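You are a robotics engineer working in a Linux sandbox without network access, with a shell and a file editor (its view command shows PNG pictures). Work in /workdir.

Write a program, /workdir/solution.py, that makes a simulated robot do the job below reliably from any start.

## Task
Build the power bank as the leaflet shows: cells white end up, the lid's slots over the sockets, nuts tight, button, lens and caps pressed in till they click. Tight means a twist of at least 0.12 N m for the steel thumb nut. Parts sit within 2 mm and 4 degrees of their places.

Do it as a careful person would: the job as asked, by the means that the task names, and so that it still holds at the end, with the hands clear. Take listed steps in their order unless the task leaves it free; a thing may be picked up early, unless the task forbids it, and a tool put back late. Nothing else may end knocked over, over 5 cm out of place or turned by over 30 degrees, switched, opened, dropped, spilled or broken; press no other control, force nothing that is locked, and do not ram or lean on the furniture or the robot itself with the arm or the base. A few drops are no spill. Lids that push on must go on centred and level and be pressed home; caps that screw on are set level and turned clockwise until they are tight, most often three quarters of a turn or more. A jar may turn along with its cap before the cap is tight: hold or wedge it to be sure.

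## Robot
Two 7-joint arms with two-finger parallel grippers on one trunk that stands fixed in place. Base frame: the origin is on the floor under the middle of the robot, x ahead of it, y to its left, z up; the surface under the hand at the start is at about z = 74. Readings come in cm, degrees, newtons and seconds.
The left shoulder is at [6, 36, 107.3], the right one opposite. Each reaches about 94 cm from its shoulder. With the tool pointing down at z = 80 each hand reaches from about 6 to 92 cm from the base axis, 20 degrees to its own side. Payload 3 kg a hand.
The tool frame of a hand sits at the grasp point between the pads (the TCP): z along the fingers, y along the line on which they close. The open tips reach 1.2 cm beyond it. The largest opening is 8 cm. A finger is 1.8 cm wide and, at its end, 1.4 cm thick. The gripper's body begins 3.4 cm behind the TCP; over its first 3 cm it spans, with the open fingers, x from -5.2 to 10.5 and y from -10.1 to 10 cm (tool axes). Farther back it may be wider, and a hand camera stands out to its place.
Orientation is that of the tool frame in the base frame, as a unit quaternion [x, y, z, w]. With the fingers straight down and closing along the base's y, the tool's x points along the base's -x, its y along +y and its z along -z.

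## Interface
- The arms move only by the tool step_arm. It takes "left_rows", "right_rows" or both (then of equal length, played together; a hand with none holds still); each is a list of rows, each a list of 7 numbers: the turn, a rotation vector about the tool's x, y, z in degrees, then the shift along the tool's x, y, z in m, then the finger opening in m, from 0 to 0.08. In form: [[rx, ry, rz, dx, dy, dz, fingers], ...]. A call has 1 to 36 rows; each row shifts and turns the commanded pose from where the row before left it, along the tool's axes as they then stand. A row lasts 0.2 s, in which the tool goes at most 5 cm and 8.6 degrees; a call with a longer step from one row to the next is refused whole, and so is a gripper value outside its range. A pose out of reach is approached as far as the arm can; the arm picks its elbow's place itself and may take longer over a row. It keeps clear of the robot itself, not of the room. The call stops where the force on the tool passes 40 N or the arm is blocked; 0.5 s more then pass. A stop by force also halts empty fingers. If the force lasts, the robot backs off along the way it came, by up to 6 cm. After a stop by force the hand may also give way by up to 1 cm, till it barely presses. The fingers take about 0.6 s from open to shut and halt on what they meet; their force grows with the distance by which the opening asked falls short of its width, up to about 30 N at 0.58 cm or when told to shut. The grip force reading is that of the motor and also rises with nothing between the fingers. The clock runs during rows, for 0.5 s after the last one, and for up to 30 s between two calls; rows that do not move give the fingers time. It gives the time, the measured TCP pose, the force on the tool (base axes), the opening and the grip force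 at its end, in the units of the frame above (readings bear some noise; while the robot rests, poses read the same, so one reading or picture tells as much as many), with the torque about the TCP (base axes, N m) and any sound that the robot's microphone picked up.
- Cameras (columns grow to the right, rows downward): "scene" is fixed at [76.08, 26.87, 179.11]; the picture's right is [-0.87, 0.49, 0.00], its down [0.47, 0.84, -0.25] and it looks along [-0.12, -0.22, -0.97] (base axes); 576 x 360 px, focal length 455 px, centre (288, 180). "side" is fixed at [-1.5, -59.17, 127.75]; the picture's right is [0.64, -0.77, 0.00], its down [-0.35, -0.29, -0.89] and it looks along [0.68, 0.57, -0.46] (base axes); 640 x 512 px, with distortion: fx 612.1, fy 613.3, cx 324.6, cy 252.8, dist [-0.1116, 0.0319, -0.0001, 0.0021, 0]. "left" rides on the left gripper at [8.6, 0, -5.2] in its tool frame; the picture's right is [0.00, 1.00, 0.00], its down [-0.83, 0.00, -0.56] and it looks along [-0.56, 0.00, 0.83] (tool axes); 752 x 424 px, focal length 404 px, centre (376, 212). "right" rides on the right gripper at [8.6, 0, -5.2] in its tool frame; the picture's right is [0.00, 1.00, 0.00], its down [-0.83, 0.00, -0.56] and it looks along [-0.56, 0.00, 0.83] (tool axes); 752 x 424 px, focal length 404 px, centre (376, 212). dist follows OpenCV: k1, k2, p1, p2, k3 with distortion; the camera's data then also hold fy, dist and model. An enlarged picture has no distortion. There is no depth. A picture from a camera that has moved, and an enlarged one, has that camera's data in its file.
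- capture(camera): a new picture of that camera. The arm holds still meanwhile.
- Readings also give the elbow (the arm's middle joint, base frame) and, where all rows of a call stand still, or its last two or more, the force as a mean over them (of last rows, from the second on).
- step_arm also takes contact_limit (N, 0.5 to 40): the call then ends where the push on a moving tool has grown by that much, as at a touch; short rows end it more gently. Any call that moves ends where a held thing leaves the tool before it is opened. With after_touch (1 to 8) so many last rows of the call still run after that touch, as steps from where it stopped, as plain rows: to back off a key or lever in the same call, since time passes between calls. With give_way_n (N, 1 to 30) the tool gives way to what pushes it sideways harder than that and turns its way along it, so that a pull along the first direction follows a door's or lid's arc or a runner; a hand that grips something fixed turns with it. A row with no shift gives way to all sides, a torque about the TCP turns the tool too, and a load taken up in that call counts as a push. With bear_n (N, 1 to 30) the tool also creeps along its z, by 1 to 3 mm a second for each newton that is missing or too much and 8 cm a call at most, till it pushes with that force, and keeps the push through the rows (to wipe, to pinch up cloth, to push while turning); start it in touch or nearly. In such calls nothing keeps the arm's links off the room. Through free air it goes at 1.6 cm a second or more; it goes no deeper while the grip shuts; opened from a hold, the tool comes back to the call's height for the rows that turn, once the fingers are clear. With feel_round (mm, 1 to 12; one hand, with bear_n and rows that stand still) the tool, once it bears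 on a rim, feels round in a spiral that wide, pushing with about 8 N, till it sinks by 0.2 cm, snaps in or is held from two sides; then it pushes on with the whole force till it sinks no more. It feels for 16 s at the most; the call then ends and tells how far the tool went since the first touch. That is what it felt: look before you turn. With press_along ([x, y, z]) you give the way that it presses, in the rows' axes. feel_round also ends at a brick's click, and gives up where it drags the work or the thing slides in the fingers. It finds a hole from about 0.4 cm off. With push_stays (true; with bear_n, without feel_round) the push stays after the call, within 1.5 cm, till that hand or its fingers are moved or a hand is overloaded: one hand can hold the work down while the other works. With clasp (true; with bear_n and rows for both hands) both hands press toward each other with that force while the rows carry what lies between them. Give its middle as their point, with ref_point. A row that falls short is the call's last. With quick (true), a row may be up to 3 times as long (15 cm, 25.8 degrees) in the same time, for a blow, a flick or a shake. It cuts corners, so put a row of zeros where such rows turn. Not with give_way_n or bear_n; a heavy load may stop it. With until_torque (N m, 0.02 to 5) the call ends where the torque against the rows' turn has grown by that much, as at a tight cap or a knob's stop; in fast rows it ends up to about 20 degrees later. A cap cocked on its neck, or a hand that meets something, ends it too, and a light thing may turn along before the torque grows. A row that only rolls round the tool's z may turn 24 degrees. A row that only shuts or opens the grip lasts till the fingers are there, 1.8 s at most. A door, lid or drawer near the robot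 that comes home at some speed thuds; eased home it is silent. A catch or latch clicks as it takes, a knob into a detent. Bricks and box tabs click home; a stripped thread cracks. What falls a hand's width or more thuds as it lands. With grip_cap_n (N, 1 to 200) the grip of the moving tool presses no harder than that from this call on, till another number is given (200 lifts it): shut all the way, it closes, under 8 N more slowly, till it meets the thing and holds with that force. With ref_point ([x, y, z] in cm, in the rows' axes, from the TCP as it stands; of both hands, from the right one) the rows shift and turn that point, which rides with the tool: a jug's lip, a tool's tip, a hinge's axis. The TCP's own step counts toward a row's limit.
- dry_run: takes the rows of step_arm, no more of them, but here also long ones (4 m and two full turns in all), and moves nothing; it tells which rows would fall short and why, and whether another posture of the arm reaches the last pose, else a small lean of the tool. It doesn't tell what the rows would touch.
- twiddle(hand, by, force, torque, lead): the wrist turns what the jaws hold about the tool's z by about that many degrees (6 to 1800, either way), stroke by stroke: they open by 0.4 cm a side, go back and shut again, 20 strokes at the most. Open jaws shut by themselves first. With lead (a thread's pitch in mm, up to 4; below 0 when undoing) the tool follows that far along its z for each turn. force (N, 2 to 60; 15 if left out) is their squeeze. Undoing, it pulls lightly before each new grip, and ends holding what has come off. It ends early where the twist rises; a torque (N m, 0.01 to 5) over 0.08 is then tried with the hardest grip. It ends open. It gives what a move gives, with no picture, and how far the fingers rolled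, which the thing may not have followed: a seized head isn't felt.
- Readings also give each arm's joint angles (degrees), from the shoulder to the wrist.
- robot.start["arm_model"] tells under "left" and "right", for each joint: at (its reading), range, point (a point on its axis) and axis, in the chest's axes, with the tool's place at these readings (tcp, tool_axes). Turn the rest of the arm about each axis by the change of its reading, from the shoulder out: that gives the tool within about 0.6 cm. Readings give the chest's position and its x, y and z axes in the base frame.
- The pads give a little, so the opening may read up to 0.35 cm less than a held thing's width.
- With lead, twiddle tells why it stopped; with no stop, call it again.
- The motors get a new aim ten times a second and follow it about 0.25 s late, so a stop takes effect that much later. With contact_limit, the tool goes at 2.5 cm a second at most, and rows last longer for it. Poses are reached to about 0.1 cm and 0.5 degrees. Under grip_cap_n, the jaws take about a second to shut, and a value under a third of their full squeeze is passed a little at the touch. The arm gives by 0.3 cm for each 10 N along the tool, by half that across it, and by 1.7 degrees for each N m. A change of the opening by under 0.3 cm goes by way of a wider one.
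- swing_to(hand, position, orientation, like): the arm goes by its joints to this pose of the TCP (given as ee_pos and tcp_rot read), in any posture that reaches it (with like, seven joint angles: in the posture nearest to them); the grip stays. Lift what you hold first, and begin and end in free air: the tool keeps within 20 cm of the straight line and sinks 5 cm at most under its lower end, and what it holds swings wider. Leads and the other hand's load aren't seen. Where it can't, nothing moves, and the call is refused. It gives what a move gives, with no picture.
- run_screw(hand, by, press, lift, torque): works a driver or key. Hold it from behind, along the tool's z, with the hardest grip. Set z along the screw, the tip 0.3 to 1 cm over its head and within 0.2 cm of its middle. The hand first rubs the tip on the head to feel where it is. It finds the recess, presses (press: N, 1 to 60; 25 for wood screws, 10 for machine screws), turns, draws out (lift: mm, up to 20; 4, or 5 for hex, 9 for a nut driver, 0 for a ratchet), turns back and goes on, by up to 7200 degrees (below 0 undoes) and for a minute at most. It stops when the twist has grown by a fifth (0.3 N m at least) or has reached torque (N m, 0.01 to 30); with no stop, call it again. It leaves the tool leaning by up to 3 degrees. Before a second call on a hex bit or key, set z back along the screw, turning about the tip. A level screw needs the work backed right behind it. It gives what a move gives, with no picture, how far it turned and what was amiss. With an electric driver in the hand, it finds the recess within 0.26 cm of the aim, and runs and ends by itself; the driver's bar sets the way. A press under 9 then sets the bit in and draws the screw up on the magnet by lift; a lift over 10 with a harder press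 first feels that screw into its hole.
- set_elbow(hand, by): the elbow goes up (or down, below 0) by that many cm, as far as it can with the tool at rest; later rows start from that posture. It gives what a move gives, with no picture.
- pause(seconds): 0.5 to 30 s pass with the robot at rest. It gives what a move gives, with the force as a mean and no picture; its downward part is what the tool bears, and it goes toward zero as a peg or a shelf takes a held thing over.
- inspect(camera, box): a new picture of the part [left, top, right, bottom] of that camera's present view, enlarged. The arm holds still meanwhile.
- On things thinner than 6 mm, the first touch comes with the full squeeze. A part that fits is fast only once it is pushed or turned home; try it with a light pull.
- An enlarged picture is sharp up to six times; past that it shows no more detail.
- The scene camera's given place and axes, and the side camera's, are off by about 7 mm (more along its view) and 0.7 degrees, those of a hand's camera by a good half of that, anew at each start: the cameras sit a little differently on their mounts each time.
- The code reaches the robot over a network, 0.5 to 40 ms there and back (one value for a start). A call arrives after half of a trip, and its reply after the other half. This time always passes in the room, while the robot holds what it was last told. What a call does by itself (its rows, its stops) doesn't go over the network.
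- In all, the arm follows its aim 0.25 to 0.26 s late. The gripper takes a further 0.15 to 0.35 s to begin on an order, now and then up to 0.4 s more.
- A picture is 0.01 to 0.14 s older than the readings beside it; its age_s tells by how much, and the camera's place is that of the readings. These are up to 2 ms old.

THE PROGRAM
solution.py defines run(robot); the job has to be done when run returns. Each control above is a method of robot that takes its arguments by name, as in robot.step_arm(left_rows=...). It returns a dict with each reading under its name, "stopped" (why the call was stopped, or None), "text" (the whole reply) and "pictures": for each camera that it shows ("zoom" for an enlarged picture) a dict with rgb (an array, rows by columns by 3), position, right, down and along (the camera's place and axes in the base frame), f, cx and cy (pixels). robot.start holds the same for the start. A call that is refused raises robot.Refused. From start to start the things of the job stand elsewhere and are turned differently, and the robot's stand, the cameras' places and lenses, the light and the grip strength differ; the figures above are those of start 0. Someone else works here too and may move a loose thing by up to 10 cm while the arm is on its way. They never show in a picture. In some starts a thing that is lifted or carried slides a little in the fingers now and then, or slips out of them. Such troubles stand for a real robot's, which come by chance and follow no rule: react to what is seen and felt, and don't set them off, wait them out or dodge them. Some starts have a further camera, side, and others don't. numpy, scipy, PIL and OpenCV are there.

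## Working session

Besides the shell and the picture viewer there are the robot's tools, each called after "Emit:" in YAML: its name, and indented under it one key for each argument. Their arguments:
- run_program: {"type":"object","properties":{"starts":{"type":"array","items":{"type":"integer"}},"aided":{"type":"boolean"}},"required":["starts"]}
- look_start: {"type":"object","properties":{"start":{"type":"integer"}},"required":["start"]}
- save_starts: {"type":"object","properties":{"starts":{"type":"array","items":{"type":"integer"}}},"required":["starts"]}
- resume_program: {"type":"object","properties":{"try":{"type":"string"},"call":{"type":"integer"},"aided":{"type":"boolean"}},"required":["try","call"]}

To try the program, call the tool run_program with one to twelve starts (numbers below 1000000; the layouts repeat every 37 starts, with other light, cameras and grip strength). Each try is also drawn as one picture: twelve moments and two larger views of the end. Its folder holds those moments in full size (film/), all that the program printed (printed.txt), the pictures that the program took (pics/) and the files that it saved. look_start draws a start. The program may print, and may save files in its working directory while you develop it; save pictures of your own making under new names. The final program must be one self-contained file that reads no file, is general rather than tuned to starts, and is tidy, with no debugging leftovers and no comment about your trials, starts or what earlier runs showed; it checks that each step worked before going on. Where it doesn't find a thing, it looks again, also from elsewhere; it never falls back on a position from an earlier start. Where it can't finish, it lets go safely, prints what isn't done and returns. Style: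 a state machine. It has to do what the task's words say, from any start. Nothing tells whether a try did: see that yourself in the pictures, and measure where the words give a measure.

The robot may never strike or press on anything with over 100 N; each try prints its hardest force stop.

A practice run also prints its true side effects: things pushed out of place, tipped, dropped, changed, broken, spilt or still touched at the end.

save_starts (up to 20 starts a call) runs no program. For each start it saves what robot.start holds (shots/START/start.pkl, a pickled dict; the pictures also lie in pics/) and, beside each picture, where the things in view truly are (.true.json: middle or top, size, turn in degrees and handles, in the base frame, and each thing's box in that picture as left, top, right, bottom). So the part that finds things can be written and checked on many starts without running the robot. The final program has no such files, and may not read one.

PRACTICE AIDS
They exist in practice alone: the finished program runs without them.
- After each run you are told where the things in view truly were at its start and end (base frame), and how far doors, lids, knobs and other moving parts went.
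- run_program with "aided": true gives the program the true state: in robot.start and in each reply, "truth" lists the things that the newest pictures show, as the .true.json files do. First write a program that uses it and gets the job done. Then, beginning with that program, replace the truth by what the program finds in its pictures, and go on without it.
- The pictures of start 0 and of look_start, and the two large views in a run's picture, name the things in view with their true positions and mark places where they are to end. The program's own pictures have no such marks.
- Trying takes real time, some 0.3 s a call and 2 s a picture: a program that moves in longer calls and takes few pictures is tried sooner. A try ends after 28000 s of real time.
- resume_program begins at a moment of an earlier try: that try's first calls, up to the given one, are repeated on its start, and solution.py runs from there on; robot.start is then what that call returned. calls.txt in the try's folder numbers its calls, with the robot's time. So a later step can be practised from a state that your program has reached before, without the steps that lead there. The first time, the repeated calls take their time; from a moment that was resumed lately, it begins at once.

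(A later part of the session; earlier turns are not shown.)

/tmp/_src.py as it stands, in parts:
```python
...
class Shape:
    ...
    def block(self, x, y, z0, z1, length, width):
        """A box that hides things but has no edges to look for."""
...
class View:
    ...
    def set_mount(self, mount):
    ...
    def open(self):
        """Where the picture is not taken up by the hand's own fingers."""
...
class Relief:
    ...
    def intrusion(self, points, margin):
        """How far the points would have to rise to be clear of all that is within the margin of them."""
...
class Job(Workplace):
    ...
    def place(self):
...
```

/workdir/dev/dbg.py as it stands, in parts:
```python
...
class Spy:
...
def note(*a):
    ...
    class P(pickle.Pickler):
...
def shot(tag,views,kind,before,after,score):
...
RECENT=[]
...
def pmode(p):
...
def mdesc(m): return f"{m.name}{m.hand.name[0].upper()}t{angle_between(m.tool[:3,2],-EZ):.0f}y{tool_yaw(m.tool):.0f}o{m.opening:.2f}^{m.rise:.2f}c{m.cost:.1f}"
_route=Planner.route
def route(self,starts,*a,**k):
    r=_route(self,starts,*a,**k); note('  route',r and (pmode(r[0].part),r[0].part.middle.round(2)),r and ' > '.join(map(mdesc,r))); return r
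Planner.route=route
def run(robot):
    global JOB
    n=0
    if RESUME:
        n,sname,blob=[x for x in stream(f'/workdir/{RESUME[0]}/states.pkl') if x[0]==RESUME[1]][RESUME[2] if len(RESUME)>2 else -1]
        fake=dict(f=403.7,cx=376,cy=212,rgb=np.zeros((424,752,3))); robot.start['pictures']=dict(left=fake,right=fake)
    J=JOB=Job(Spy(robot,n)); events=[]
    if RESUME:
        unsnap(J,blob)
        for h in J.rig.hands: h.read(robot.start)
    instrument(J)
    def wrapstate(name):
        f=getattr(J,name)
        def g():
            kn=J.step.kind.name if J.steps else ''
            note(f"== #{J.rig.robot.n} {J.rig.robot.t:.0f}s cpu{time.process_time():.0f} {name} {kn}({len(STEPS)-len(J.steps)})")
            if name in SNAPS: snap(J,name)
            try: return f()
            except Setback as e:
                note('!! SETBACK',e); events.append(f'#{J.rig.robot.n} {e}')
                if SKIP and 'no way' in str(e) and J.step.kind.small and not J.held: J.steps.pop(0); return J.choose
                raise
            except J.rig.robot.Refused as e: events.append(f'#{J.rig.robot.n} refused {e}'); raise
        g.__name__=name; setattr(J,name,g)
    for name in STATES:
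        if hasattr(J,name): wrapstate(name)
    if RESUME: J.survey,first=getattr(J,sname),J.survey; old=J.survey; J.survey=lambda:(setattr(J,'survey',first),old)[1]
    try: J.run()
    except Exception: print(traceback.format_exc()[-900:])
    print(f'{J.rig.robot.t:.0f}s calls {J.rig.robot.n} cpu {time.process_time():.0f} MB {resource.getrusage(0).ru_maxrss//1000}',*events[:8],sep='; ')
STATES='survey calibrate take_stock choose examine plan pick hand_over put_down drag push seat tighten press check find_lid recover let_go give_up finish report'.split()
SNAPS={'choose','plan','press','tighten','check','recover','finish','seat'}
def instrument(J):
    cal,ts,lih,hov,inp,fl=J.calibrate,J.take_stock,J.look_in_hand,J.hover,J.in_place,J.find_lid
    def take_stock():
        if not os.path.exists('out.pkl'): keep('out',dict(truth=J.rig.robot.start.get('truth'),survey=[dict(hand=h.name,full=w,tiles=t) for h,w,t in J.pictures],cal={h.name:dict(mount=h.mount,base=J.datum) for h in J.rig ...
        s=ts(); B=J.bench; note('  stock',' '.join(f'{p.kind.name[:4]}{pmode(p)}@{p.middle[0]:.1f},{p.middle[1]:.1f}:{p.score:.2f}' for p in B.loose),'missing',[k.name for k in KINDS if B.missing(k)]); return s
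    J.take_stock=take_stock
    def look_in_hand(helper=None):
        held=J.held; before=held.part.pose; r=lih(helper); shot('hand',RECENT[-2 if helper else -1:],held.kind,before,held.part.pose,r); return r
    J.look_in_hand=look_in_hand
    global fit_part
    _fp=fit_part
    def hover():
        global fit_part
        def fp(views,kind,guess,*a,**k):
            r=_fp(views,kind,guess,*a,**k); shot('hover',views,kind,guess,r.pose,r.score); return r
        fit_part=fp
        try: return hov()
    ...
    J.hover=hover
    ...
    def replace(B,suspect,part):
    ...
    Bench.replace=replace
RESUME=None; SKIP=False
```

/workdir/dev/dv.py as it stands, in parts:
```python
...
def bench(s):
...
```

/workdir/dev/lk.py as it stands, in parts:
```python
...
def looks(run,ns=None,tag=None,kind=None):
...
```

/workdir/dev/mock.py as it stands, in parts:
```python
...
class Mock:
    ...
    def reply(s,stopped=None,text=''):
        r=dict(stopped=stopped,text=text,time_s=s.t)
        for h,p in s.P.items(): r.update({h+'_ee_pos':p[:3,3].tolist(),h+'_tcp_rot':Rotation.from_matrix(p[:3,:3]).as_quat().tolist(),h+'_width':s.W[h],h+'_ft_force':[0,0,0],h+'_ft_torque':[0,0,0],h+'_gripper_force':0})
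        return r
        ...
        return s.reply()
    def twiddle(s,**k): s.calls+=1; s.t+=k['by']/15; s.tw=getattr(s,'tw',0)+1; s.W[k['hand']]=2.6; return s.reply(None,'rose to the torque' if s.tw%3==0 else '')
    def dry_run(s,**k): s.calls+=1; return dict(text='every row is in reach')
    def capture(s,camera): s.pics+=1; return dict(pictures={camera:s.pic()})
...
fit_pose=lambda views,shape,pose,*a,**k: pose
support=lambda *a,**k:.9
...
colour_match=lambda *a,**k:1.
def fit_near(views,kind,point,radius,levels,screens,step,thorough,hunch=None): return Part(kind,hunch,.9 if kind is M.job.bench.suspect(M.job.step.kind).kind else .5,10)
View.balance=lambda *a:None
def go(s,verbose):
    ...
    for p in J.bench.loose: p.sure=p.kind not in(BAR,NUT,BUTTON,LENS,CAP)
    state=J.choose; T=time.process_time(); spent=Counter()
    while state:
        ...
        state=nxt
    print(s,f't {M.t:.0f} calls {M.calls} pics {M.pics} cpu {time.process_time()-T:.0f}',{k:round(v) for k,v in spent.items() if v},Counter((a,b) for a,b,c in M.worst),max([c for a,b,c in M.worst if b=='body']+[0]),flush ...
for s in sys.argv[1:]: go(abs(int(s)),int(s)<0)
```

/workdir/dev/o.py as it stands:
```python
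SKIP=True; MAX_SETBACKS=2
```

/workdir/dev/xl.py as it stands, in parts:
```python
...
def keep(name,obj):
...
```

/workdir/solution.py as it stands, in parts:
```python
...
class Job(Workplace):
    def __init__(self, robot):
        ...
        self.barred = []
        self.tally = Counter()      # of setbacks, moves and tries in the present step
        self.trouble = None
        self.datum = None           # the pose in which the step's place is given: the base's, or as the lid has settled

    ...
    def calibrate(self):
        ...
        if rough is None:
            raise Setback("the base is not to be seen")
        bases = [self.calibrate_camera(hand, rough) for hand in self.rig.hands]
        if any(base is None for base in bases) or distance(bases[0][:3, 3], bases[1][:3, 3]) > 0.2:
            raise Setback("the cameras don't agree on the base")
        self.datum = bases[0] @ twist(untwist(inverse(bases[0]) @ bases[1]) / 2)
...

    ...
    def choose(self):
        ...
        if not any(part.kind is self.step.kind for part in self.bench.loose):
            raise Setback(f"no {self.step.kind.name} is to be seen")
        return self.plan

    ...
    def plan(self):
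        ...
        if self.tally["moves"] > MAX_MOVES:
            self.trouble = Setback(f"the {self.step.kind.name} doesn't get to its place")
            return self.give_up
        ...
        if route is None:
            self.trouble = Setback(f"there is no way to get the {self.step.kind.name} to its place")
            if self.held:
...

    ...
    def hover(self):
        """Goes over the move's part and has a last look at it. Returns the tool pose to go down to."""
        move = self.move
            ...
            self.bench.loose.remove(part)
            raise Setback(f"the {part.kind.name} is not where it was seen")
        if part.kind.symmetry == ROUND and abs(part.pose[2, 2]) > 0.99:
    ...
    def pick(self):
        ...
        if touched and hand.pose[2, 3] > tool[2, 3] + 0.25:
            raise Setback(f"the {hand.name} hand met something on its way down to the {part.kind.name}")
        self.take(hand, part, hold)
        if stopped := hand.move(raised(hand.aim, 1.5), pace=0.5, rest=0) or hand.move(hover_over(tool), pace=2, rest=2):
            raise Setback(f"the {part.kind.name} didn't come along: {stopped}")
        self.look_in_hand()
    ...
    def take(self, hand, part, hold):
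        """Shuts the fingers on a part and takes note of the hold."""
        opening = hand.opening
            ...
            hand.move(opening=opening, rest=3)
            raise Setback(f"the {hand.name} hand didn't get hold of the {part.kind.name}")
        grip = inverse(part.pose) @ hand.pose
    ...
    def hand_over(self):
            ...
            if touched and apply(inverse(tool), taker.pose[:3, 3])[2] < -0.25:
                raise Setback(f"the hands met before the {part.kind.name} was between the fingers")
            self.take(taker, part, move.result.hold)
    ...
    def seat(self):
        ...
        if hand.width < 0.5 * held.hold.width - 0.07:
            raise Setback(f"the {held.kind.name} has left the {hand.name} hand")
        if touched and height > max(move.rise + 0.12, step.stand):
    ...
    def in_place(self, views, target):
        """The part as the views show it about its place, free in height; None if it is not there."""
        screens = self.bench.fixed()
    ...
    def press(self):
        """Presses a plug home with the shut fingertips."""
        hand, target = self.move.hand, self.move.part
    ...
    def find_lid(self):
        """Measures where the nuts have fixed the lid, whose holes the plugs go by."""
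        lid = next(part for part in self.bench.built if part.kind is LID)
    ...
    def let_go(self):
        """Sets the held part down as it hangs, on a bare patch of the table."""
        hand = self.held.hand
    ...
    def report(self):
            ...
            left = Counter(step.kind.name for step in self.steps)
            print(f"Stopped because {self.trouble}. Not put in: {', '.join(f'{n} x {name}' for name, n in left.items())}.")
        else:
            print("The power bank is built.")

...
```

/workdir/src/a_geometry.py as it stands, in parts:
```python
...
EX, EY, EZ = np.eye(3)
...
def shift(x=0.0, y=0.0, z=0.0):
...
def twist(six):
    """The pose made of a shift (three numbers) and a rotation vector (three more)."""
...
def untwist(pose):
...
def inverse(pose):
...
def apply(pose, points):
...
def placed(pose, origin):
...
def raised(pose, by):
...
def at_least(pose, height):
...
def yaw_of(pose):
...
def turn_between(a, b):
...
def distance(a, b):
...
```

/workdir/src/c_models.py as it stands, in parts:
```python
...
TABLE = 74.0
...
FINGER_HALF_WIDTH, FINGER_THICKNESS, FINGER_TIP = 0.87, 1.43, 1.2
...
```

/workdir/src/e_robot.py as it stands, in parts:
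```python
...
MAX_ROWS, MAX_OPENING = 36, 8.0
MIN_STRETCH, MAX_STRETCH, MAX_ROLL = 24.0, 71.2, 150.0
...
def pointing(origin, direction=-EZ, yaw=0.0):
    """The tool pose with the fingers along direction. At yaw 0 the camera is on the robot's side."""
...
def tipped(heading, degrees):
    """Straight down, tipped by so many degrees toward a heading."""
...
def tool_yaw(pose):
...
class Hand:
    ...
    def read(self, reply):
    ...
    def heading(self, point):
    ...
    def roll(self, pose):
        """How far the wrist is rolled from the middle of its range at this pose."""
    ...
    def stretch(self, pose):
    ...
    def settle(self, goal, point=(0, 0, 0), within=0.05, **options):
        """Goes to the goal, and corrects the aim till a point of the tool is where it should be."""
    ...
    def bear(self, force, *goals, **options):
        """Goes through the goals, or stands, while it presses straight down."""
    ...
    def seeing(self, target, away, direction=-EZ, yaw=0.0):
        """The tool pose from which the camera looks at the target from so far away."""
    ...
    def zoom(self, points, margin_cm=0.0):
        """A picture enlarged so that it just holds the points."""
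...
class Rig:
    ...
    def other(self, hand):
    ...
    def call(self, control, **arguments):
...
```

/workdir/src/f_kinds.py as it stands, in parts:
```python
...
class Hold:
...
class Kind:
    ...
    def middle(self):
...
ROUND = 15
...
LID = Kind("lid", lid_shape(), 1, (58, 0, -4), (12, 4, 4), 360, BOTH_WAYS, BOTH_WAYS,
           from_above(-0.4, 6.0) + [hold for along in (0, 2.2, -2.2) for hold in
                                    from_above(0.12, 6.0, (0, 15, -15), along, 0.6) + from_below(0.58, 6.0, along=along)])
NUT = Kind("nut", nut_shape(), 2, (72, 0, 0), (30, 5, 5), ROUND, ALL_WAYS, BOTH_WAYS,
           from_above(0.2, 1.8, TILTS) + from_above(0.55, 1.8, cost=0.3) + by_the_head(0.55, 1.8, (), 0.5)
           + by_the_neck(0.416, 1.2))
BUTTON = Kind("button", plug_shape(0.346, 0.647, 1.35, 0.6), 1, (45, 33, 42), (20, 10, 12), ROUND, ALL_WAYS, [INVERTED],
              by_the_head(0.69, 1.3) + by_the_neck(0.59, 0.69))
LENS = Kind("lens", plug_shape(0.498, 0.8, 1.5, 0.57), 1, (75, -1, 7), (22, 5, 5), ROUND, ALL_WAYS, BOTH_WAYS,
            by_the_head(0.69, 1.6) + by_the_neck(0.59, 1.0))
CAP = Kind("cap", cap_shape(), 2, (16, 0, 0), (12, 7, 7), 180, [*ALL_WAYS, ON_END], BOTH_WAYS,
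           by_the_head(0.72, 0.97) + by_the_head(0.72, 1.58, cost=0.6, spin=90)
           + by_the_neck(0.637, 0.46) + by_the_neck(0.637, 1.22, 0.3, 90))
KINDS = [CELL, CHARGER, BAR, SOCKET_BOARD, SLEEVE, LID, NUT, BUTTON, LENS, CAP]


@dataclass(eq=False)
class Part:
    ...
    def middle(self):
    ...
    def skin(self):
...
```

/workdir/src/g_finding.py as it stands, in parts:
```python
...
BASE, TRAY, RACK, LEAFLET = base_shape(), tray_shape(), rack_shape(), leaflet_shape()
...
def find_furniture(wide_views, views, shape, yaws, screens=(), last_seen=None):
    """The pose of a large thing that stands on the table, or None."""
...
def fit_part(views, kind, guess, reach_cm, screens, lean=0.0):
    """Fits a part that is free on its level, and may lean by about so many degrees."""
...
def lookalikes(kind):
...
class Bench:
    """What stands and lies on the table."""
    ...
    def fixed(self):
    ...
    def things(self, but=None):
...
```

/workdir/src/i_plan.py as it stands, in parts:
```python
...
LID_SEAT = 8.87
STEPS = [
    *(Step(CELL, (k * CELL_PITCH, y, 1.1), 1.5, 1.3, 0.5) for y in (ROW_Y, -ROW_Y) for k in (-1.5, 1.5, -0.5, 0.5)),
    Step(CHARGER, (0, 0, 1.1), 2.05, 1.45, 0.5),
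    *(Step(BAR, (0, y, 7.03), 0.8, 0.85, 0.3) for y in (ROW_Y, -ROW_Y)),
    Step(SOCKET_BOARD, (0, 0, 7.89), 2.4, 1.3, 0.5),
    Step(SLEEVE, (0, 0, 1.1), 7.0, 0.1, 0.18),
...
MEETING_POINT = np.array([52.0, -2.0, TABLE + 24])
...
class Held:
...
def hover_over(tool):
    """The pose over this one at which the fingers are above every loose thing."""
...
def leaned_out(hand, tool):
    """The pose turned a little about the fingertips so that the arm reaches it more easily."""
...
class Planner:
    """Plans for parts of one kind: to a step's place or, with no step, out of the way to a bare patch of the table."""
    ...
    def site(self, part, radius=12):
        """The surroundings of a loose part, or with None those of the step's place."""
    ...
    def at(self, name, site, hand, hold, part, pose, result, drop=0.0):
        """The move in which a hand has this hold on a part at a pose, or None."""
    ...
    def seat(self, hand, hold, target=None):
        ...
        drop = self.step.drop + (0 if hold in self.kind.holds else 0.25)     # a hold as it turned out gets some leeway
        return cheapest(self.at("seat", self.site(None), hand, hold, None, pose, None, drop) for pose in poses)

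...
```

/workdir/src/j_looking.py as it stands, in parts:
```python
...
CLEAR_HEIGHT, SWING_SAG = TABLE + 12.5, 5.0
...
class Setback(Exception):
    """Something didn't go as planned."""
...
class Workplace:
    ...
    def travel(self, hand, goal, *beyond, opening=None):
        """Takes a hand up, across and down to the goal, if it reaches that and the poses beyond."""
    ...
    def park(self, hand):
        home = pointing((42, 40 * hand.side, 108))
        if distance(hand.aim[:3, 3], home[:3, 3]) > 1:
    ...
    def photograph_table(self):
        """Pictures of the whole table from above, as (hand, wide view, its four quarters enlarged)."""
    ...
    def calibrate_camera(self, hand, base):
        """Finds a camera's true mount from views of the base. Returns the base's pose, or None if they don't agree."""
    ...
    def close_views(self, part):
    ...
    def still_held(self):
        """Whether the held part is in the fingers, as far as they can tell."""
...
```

```bash
cd /workdir; cat > src/k_job.py <<'E'
# ----------------------------------------------------------------------------------------------
# The job, as a state machine: each state is a method that returns the next one
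# ----------------------------------------------------------------------------------------------

MAX_SETBACKS, MAX_MOVES = 7, 24         # for one step of the leaflet
TOUCH, GRIP = 4.0, 25.0                 # N
TIGHT = 0.2                             # N m
NUDGES = [(0, 0), (0, 0), (0, 0.09), (0, -0.09), (0.09, 0), (-0.09, 0), (0.12, 0.12), (-0.12, -0.12)]


class Job(Workplace):
    def __init__(self, robot):
        super().__init__(robot)
        self.steps = list(STEPS)
        self.pictures = []
        self.move = None            # the one being made
        self.tally = Counter()      # of setbacks, moves and tries in the present step
        self.trouble = None
        self.datum = None           # the pose in which the step's place is given: the base's, or as the lid has settled

    @property
    def step(self):
        return self.steps[0]

    def planner(self):
        return Planner(self.rig, self.bench.things(), self.step.kind, self.step, self.datum @ shift(*self.step.place))

    def run(self):
        state = self.survey
        while state:
            try:
                state = state()
            except OutOfReach:
                state = self.plan if state in (self.pick, self.hand_over, self.put_down, self.drag, self.carry) else state
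            except (Setback, self.rig.robot.Refused) as trouble:
                self.trouble = trouble
                self.tally["setbacks"] += 1
                state = self.recover if self.tally["setbacks"] <= MAX_SETBACKS + 3 else self.report

    # Looking

    def survey(self):
        for hand in self.rig.hands if self.bench else []:
            self.park(hand)
        self.pictures = self.photograph_table()
        return self.take_stock if self.bench else self.calibrate

    def calibrate(self):
        views = [wide for _, wide, _ in self.pictures]
        rough = find_furniture(views, views, BASE, range(-180, 0, 10))
        if rough is None:
            raise Setback("the base is not to be seen")
        bases = [self.calibrate_camera(hand, rough) for hand in self.rig.hands]
        if any(base is None for base in bases) or distance(bases[0][:3, 3], bases[1][:3, 3]) > 0.2:
            raise Setback("the cameras don't agree on the base")
        self.datum = bases[0] @ twist(untwist(inverse(bases[0]) @ bases[1]) / 2)
        self.bench = Bench(self.datum)
        for hand, wide, quarters in self.pictures:
            for view in (wide, *quarters):
                view.set_mount(hand.mount)
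        return self.take_stock

    def take_stock(self):
        self.bench.take_stock([wide for _, wide, _ in self.pictures], [v for *_, views in self.pictures for v in views])
        self.pictures = []
        return self.choose

    def choose(self):
        if not self.steps:
            return self.finish
        if self.bench.suspect():
            return self.examine
        if self.looks["survey"] < 3 and any(map(self.bench.missing, KINDS)):
            return self.survey
        if not any(part.kind is self.step.kind for part in self.bench.loose):
            raise Setback(f"no {self.step.kind.name} is to be seen")
        return self.plan

    def examine(self):
        """Has a close look at something that may be a part."""
        suspect, best = self.bench.suspect(), None
        if views := self.close_views(suspect):
            size, screens = suspect.kind.size, self.bench.things(but=suspect)
            levels = self.bench.levels(suspect.middle, 0.45 * size + 0.2)
            fits = [fit_near(views, kind, suspect.middle, 0.7 + 0.1 * size + suspect.leeway, levels, screens,
                             0.05 if kind.small else 0.15, True, suspect.pose) for kind in lookalikes(suspect.kind)]
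            best = max(fits, key=lambda part: part.score)
            best.sure = best.score > 0.6 - 0.02 * self.tally["setbacks"] and colour_match(views, best, screens) > 0.3
        self.bench.replace(suspect, best if best and best.sure else None)
        return self.choose

    def plan(self):
        self.tally["moves"] += 1
        if self.tally["moves"] > MAX_MOVES:
            self.trouble = Setback(f"the {self.step.kind.name} doesn't get to its place")
            return self.give_up
        route = next_route(self.rig, self.bench, self.steps, self.datum, self.held)
        if not route:
            self.trouble = Setback(f"there is no way to get the {self.step.kind.name} to its place")
            if self.held:
                return self.let_go
            raise self.trouble
        self.move = route[0]
        return getattr(self, self.move.name)

    # Getting hold of a part

    def hover(self):
        """Goes over the move's part and has a last look at it. Returns the tool pose to go down to."""
        move = self.move
        hand, part = move.hand, move.part
        self.park(self.rig.other(hand))
        self.travel(hand, hover_over(move.tool), move.tool, opening=max(move.opening, 3.0))
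        seen = fit_part([hand.zoom(part.skin, 0.8)], part.kind, part.pose, 0.25, self.bench.things(but=part))
        if seen.score < 0.42:
            self.bench.loose.remove(part)
            raise Setback(f"the {part.kind.name} is not where it was seen")
        if part.kind.symmetry == ROUND and abs(part.pose[2, 2]) > 0.99:
            seen.pose = placed(part.pose, seen.pose[:3, 3])
        tool, part.pose = seen.pose @ inverse(part.pose) @ move.tool, seen.pose
        hand.opening = move.opening
        hand.settle(hover_over(tool), within=0.12)
        return tool

    def pick(self):
        hand, part = self.move.hand, self.move.part
        tool = self.hover()
        self.bench.loose.remove(part)
        touched = (hand.move(raised(tool, 0.5), pace=0.5, rest=0, contact_limit=TOUCH)
                   or hand.settle(tool, pace=0.2, within=0.07, contact_limit=TOUCH))
        if touched and hand.pose[2, 3] > tool[2, 3] + 0.25:
            raise Setback(f"the {hand.name} hand met something on its way down to the {part.kind.name}")
        self.take(hand, part, self.move.result.hold)
        if stopped := hand.move(raised(hand.aim, 1.5), pace=0.5, rest=0) or hand.move(hover_over(tool), pace=2, rest=0):
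            raise Setback(f"the {part.kind.name} didn't come along: {stopped}")
        return self.plan

    def take(self, hand, part, hold):
        """Shuts the fingers on a part and takes note of the hold."""
        opening = hand.opening
        hand.grip(GRIP)
        if not hold.width - 0.35 < hand.width < hold.width + 0.25:
            hand.move(opening=opening, rest=3)
            raise Setback(f"the {hand.name} hand didn't get hold of the {part.kind.name}")
        grip = inverse(part.pose) @ hand.pose
        meant = min((t @ hold.grip for t in part.kind.turns), key=lambda meant: turn_between(meant, grip))
        off = untwist(inverse(meant) @ grip)
        self.held = Held(hand, part.kind, Hold(meant @ twist(off * [1, 0, 1, 0, 1, 0]), hold.width, hold.cost, hold.seats))
        self.rig.drops = self.tally["measures"] = 0

    def measure(self):
        """Shows the held part to the other hand's camera."""
        hand, helper = self.held.hand, self.rig.other(self.held.hand)
        self.tally["measures"] += 1
        self.park(helper)
        self.travel(hand, pointing(MEETING_POINT, tipped(-90 * hand.side, 45), 20 * hand.side))
        self.travel(helper, helper.seeing(self.held.part.middle, 21, tipped(90 * hand.side, 42), 90 * hand.side), opening=MAX_OPENING)
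        measured = self.measure_hold(helper)
        self.park(helper)
        self.trouble = Setback(f"the {self.held.kind.name} is not to be made out in the fingers")
        return self.plan if measured else self.let_go

    def hand_over(self):
        move = self.move
        giver, taker, width = self.held.hand, move.hand, self.held.hold.width
        self.park(taker)
        self.travel(giver, move.part.pose @ self.held.hold.grip)
        self.travel(taker, move.tool @ shift(0, 0, -11), move.tool, opening=max(move.opening, 3.0))
        taker.move(move.tool @ shift(0, 0, -4), pace=2, rest=2)
        try:
            self.measure_hold(taker)
            part = self.held.part
            tool = part.pose @ inverse(move.part.pose) @ move.tool
            if distance(tool[:3, 3], move.tool[:3, 3]) < 1.5 and turn_between(tool, move.tool) < 8:
                taker.opening = move.opening
                taker.settle(tool @ shift(0, 0, -2.5), pace=1, within=0.15)
                touched = taker.settle(tool, pace=0.25, contact_limit=TOUCH - 1)
                if touched and apply(inverse(tool), taker.pose[:3, 3])[2] < -0.25:
                    raise Setback(f"the hands met before the {part.kind.name} was between the fingers")
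                self.take(taker, part, move.result.hold)
                giver.move(opening=width + 1.2, rest=3)
        finally:
            free = self.rig.other(self.held.hand)
            free.move(free.aim @ shift(0, 0, -1.5), pace=0.5, rest=0)
            free.move(free.aim @ shift(0, 0, -9), rest=0)
        self.park(free)
        return self.plan

    def put_down(self):
        move, held = self.move, self.held
        hand = move.hand
        self.park(self.rig.other(hand))
        self.travel(hand, raised(move.tool, 3), move.tool)
        if self.tally["measures"] < 2 and self.has_slid():
            return self.measure
        if not hand.move(raised(move.tool, 0.6), pace=0.5, rest=0, contact_limit=TOUCH):
            hand.move(raised(move.tool, move.rise - 0.25), pace=0.1, contact_limit=TOUCH - 1.5)
        if self.rig.drops or hand.pose[2, 3] > move.tool[2, 3] + 0.6:
            self.bench.strangers.append((Shape().block(0, 0, 0, 8, 8, 8), shift(*move.part.middle[:2], TABLE)))
            raise Setback(f"the {held.kind.name} didn't get down to the table")
        move.part.pose = shift(*(hand.pose - move.tool)[:2, 3]) @ move.part.pose
        self.bench.loose.append(move.part)
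        self.release(move.opening)
        return self.choose

    def release(self, opening, rise=4.0):
        hand, self.held = self.held.hand, None
        hand.move(opening=opening, rest=3)
        hand.move(raised(hand.aim, 1.0), pace=0.5, rest=0)
        hand.move(raised(hand.aim, rise - 1.0), pace=1.5, rest=2)

    def drag(self):
        move = self.move
        hand, part = move.hand, move.part
        tool = self.hover()
        self.bench.loose.remove(part)
        if not hand.move(raised(tool, 1.5), pace=0.5, rest=0, contact_limit=TOUCH):
            hand.move(raised(tool, -0.8), pace=0.15, contact_limit=TOUCH - 1)
        if hand.pose[2, 3] > tool[2, 3] + 0.6:
            raise Setback(f"the {hand.name} hand met something on its way down to the {part.kind.name}")
        hand.bear(6, shift(*move.slide) @ hand.aim, pace=0.4)
        hand.move(raised(hand.aim, 5), pace=1.5)
        self.bench.loose.append(Part(part.kind, shift(*0.85 * move.slide) @ part.pose, 1.0, leeway=0.15 * np.linalg.norm(move.slide)))
        return self.choose

    # Putting a part in its place

    def carry(self):
        """Takes the held part over its place."""
        move = self.move
        clear = max(self.planner().site(None).fine.intrusion(move.part.skin, 0.5), self.step.entry, move.rise) + 1.2
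        self.park(self.rig.other(move.hand))
        self.travel(move.hand, raised(move.tool, clear), raised(move.tool, move.rise))
        if self.tally["measures"] < 2 and self.has_slid():
            return self.measure
        return self.enter

    def enter(self):
        """Lowers the part into its place, and draws back a little to try anew where it meets a rim."""
        step, held, move = self.step, self.held, self.move
        hand, foot, start = held.hand, apply(inverse(held.hold.grip), (0, 0, 0)), held.hand.aim
        tool = shift(*self.datum[:3, :2] @ NUDGES[self.tally["entries"] % len(NUDGES)]) @ move.tool
        near, low = max(step.entry, move.rise) + 0.15, max(move.rise + 0.12, step.stand)

        def height():
            return hand.pose[2, 3] - tool[2, 3]

        self.rig.clicks = 0
        if height() > near + 2:
            hand.settle(placed(tool, (*tool[:2, 3], start[2, 3])), foot, within=0.08)
        for _ in range(3):
            if hand.settle(raised(tool, near), foot, pace=0.5, contact_limit=TOUCH) and height() > near + 0.3:
                break
            touched = hand.move(raised(tool, move.rise or -0.25), pace=0.15 if near - move.rise < 3 else 0.3, contact_limit=TOUCH)
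            if held.kind in PLUGS and low < height() < step.entry + 0.1 and self.still_held():
                hand.bear(9, rest=3, feel_round=2)
            if not self.still_held():
                raise Setback(f"the {held.kind.name} has left the {hand.name} hand")
            if not touched or height() < low:
                if held.kind is NUT:
                    return self.tighten
                self.release(move.opening)
                return self.press if held.kind in PLUGS else self.check
            near = height() + 0.25
            hand.move(raised(hand.aim, 0.25), pace=0.25, rest=0)
        self.tally["entries"] += 1
        hand.move(placed(hand.aim, (*hand.aim[:2, 3], start[2, 3])), pace=0.5, rest=0)
        return self.measure if self.tally["entries"] % 3 == 1 else self.plan

    def in_place(self, views, target):
        """The part as the views show it about its place, free in height; None if it is not there."""
        screens = self.bench.fixed()
        pose = fit_pose(views, target.kind.shape, target.pose, [0.06, 0.06, 0.25, 1.5, 1.5, 1.5], 0.25, screens,
                        about=placed(self.datum, target.pose[:3, 3]))
        seen = Part(target.kind, pose, support(views, target.kind.shape, pose, screens, 0.04))
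        return seen if seen.score > 0.35 else None

    def tighten(self):
        """Runs the nut down its stud till it is tight."""
        hand, target = self.move.hand, self.move.part
        self.held, nut = None, raised(target.pose, 0.4)
        for bout in range(8):
            reply = self.rig.call("twiddle", hand=hand.name, by=1500 if bout else 700, force=30, torque=TIGHT, lead=0.8)
            hand.aim, hand.opening = hand.pose, hand.width
            self.tally["fast"] = "rose to the torque" in reply["text"]
            if self.tally["fast"] or not (seen := self.in_place([hand.zoom(target.skin, 1.0)], Part(NUT, nut))):
                break
            nut = placed(nut, (*nut[:2, 3], seen.pose[2, 3]))
            hand.settle(pointing(nut[:3, 3] + (0.4 + FINGER_TIP) * EZ, -EZ, tool_yaw(hand.aim)), pace=0.2, contact_limit=TOUCH)
        hand.move(raised(hand.aim, 4), pace=1, rest=2)
        return self.check

    def press(self):
        """Presses a plug home with the shut fingertips."""
        hand, target = self.move.hand, self.move.part
        top = (*target.pose[:2, 3], target.skin[:, 2].max() + FINGER_TIP)
        tool = min((pointing(top, -EZ, yaw_of(self.datum) + yaw) for yaw in (0, 180)), key=lambda tool: abs(hand.roll(tool)))
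        tool = leaned_out(hand, tool) if hand.stretch(tool) > MAX_STRETCH - 1 else tool
        if not self.rig.clicks and self.in_place([hand.zoom(target.skin, 0.8)], target):
            hand.move(raised(tool, 3.5), rest=0)
            hand.grip(20)
            hand.settle(raised(tool, 0.9), pace=1, within=0.1)
            for force in (5, 14, 22, 30):
                if not self.rig.clicks and (force == 5 or hand.pose[2, 3] < tool[2, 3] + 0.5):
                    hand.move(raised(tool, -0.04 * force - 0.3), pace=0.08, contact_limit=force)
            self.tally["fast"] = hand.pose[2, 3] < tool[2, 3] + 0.12
            hand.move(raised(tool, 4), pace=1.5, rest=2, opening=4.0)
        self.tally["fast"] |= self.rig.clicks > 0
        return self.check

    def check(self):
        """Looks whether the part just put in is in its place. If not, it counts as loose again."""
        hand, target = self.move.hand, self.move.part

        def rightly_placed(seen):
            off = untwist(inverse(target.pose) @ seen.pose) if seen else None
            return seen and np.abs(off[:3]).max() < 0.17 and np.abs(off[3:5]).max() < 3

        seen = self.in_place([hand.zoom(target.skin, 0.8)], target)
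        if not rightly_placed(seen):
            seen = self.in_place(self.close_views(target), target)
        if not rightly_placed(seen) or (target.kind.small and not self.tally["fast"]):
            self.tally["setbacks"] += 1
            self.trouble = Setback(f"the {target.kind.name} doesn't sit as it should")
            self.bench.loose.append(Part(target.kind, (seen or target).pose, 1.0, leeway=0.5))
            return self.choose if self.tally["setbacks"] <= MAX_SETBACKS else self.give_up
        self.bench.built.append(seen if target.kind is LID else target)
        self.steps.pop(0)
        self.tally.clear()
        for hand in self.rig.hands:
            hand.barred.clear()
        return self.find_lid if target.kind is NUT and self.step.kind is not NUT else self.choose

    def find_lid(self):
        """Measures where the nuts have fixed the lid, whose holes the plugs go by."""
        lid = next(part for part in self.bench.built if part.kind is LID)
        screens = [part.body for part in self.bench.built if part.kind is NUT]
        for _ in range(3):
            views = self.close_views(lid)
            pose = fit_pose(views, LID.shape, lid.pose, [0.1, 0.1, 0.1, 0.1, 0.1, 1], 0.15, screens)
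            if support(views, LID.shape, pose, screens) > 0.5:
                lid.pose, self.datum = pose, pose @ shift(0, 0, -LID_SEAT)
                break
        return self.choose

    # Setbacks, and the end

    def recover(self):
        if self.held and not self.still_held():
            self.held = None
        for hand in self.rig.hands:
            if hand.aim[2, 3] < CLEAR_HEIGHT + 2:
                hand.move(at_least(hand.aim, CLEAR_HEIGHT + 2), pace=2)
        if self.tally["setbacks"] > MAX_SETBACKS:
            return self.give_up
        return self.plan if self.held else self.survey

    def let_go(self):
        """Sets the held part down as it hangs, on a bare patch of the table."""
        hand, kind = self.held.hand, self.held.kind
        spot, _ = Planner(self.rig, self.bench.things(), kind).free_site
        self.park(self.rig.other(hand))
        upright = pointing((*spot, TABLE + 4 + kind.size), -EZ, hand.heading(spot) - 45 * hand.side)
        self.travel(hand, upright)
        hand.move(placed(upright, (*spot, TABLE + FINGER_TIP - 0.2)), pace=0.3, contact_limit=TOUCH - 1)
        self.release(min(hand.width + 1.4, MAX_OPENING), 10)
        raise self.trouble

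    def give_up(self):
        self.tally["setbacks"] = max(self.tally["setbacks"], MAX_SETBACKS)
        return self.let_go if self.held else self.finish

    def finish(self):
        for hand in self.rig.hands:
            self.park(hand)
        return self.report

    def report(self):
        if self.steps:
            left = Counter(step.kind.name for step in self.steps)
            print(f"Stopped because {self.trouble}. Not put in: {', '.join(f'{n} x {name}' for name, n in left.items())}.")
        else:
            print("The power bank is built.")


def run(robot):
    Job(robot).run()
E
python3 - <<'E'
def sub(f,a,b,n=1):
    s=open(f).read(); assert s.count(a)>=1,(f,a); open(f,'w').write(s.replace(a,b) if n==0 else s.replace(a,b,n))
sub('src/f_kinds.py','NUT, BUTTON, LENS, CAP]\n','NUT, BUTTON, LENS, CAP]\nPLUGS = [BUTTON, LENS, CAP]\n')
sub('src/i_plan.py','self.at("seat"','self.at("carry"')
# debug wrapper
s=open('dev/dbg.py').read()
a=s.index("STATES='survey"); b=s.index("def instrument")
s=s[:a]+"""STATES='survey calibrate take_stock choose examine plan pick measure hand_over put_down drag carry enter tighten press check find_lid recover let_go give_up finish report'.split()
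SNAPS={'choose','plan','press','tighten','check','recover','finish','enter','measure'}
"""+s[b:]
s=s.replace("cal,ts,lih,hov,inp,fl=J.calibrate,J.take_stock,J.look_in_hand,J.hover,J.in_place,J.find_lid","ts,hs,mh,fih,hov,inp=J.take_stock,J.has_slid,J.measure_hold,J.fits_in_hand,J.hover,J.in_place; F=[]")
a=s.index("    def look_in_hand"); b=s.index("    global fit_part\n    _fp")
s=s[:a]+"""    def fits(*h):
        F.clear()
        for f in fih(*h): F.append(f); yield f
    J.fits_in_hand=fits
    def has_slid():
        held=J.held; r=hs(); b=max(F,key=lambda f:f[0]); shot('hand',RECENT[-1:],held.kind,held.part.pose,b[1],b[0]); note(f'  as thought {F[0][0]:.2f}','SLID' if r else ''); return r
    J.has_slid=has_slid
    def measure_hold(helper):
        held=J.held; before=held.part.pose; r=mh(helper); b=max(F,key=lambda f:f[0]); shot('two',RECENT[-2:],held.kind,before,b[1],b[0]); pads=held.hand.pose@shift(0,0,.6)
        note(f'  as thought {F[0][0]:.2f}',r,'in tool',untwist(inverse(pads)@held.part.pose@inverse(before)@pads).round(2)); return r
    J.measure_hold=measure_hold
"""+s[b:]
s=s.replace("""        if not os.path.exists('out.pkl'): keep('out',""","""        J.surveys=getattr(J,'surveys',0)+1; keep('out' if J.surveys==1 else f'out{J.rig.robot.n}',""")
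s=s.replace("""_route=Planner.route
def route(self,starts,*a,**k):
    r=_route(self,starts,*a,**k); note('  route',r and (pmode(r[0].part),r[0].part.middle.round(2)),r and ' > '.join(map(mdesc,r))); return r
Planner.route=route
""","""_route=next_route
def next_route(*a,**k):
    r=_route(*a,**k); note('  route',r and (r[0].part.kind.name,pmode(r[0].part),r[0].part.middle.round(2)),r and ' > '.join(map(mdesc,r))); return r
""")
s=s.replace("""    instrument(J)
""","""    if not RESUME and (keepsteps:=PART.get(int(os.getcwd().split('start')[-1]) if 'start' in os.getcwd() else 0,PART.get(None))):
        J.steps=[STEPS[k] for k in keepsteps]; ts0=J.take_stock
    instrument(J)
""")
s=s.replace("RESUME=None; SKIP=False","RESUME=None; SKIP=False; PART={}")
s=s.replace("note('!! SETBACK',e); events.append(f'#{J.rig.robot.n} {e}')","note('!! SETBACK',e); events.append(f'#{J.rig.robot.n} {str(e)[:75]}')")
s=s.replace("{kn}({len(STEPS)-len(J.steps)})","{kn}({STEPS.index(J.step) if J.steps else 20})")
open('dev/dbg.py','w').write(s)
s=open('dev/mock.py').read()
s=s.replace("h+'_gripper_force':0})","h+'_gripper_force':0,h+'_joint angles':[0,20,0,0,0,0,0]})")
s=s.replace("    def dry_run(","""    def swing_to(s,hand,position,orientation,like):
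        s.calls+=1; s.t+=4; s.sw=getattr(s,'sw',0)+1; s.P[hand]=shift(*position); s.P[hand][:3,:3]=Rotation.from_quat(orientation).as_matrix(); return s.reply()
    def dry_run(""")
s=s.replace("M.job.bench.suspect(M.job.step.kind)","M.job.bench.suspect()").replace("    state=J.choose;","    J.looks['survey']=5; state=J.choose;")
s=s.replace("{k:round(v) for k,v in spent.items() if v}","{k:round(v) for k,v in spent.items() if v},'swings',M.sw")
open('dev/mock.py','w').write(s)
E
export OMP_NUM_THREADS=1; python3 dev/mock.py 189 190
```

```text
The power bank is built.
189 t 1270 calls 486 pics 90 cpu 15 {'examine': 110, 'pick': 313, 'carry': 98, 'enter': 158, 'put_down': 12, 'tighten': 503, 'find_lid': 9, 'press': 35, 'hand_over': 26, 'finish': 6} swings 38 Counter({('put_down', 'hands'): 3, ('pick', 'hands'): 1}) 0
The power bank is built.
190 t 1399 calls 562 pics 100 cpu 17 {'examine': 75, 'pick': 404, 'carry': 94, 'enter': 157, 'put_down': 64, 'tighten': 503, 'find_lid': 6, 'hand_over': 54, 'press': 35, 'finish': 6} swings 41 Counter() 0
```

```bash
cd /workdir; python3 - <<'E'
def sub(f,a,b,n=1):
    s=open(f).read(); assert s.count(a)>=1,(f,a); open(f,'w').write(s.replace(a,b) if n==0 else s.replace(a,b,n))
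sub('src/k_job.py','if target.kind is NUT and self.step.kind is not NUT else','if self.steps and self.step.kind is BUTTON else')
sub('src/j_looking.py','(42, 40 * hand.side, 108)','(42, 48 * hand.side, 108)')
E
cat > dev/o.py <<'E'
SKIP=True; MAX_SETBACKS=2
PART={s:[12,13,16,17,18,19] for s in (246,247,248,249)}; PART[None]=[0,1,2,4,8,9,10,11]
E
dev/mk dev/dbg.py dev/o.py
```

```text
2472 solution.py
```

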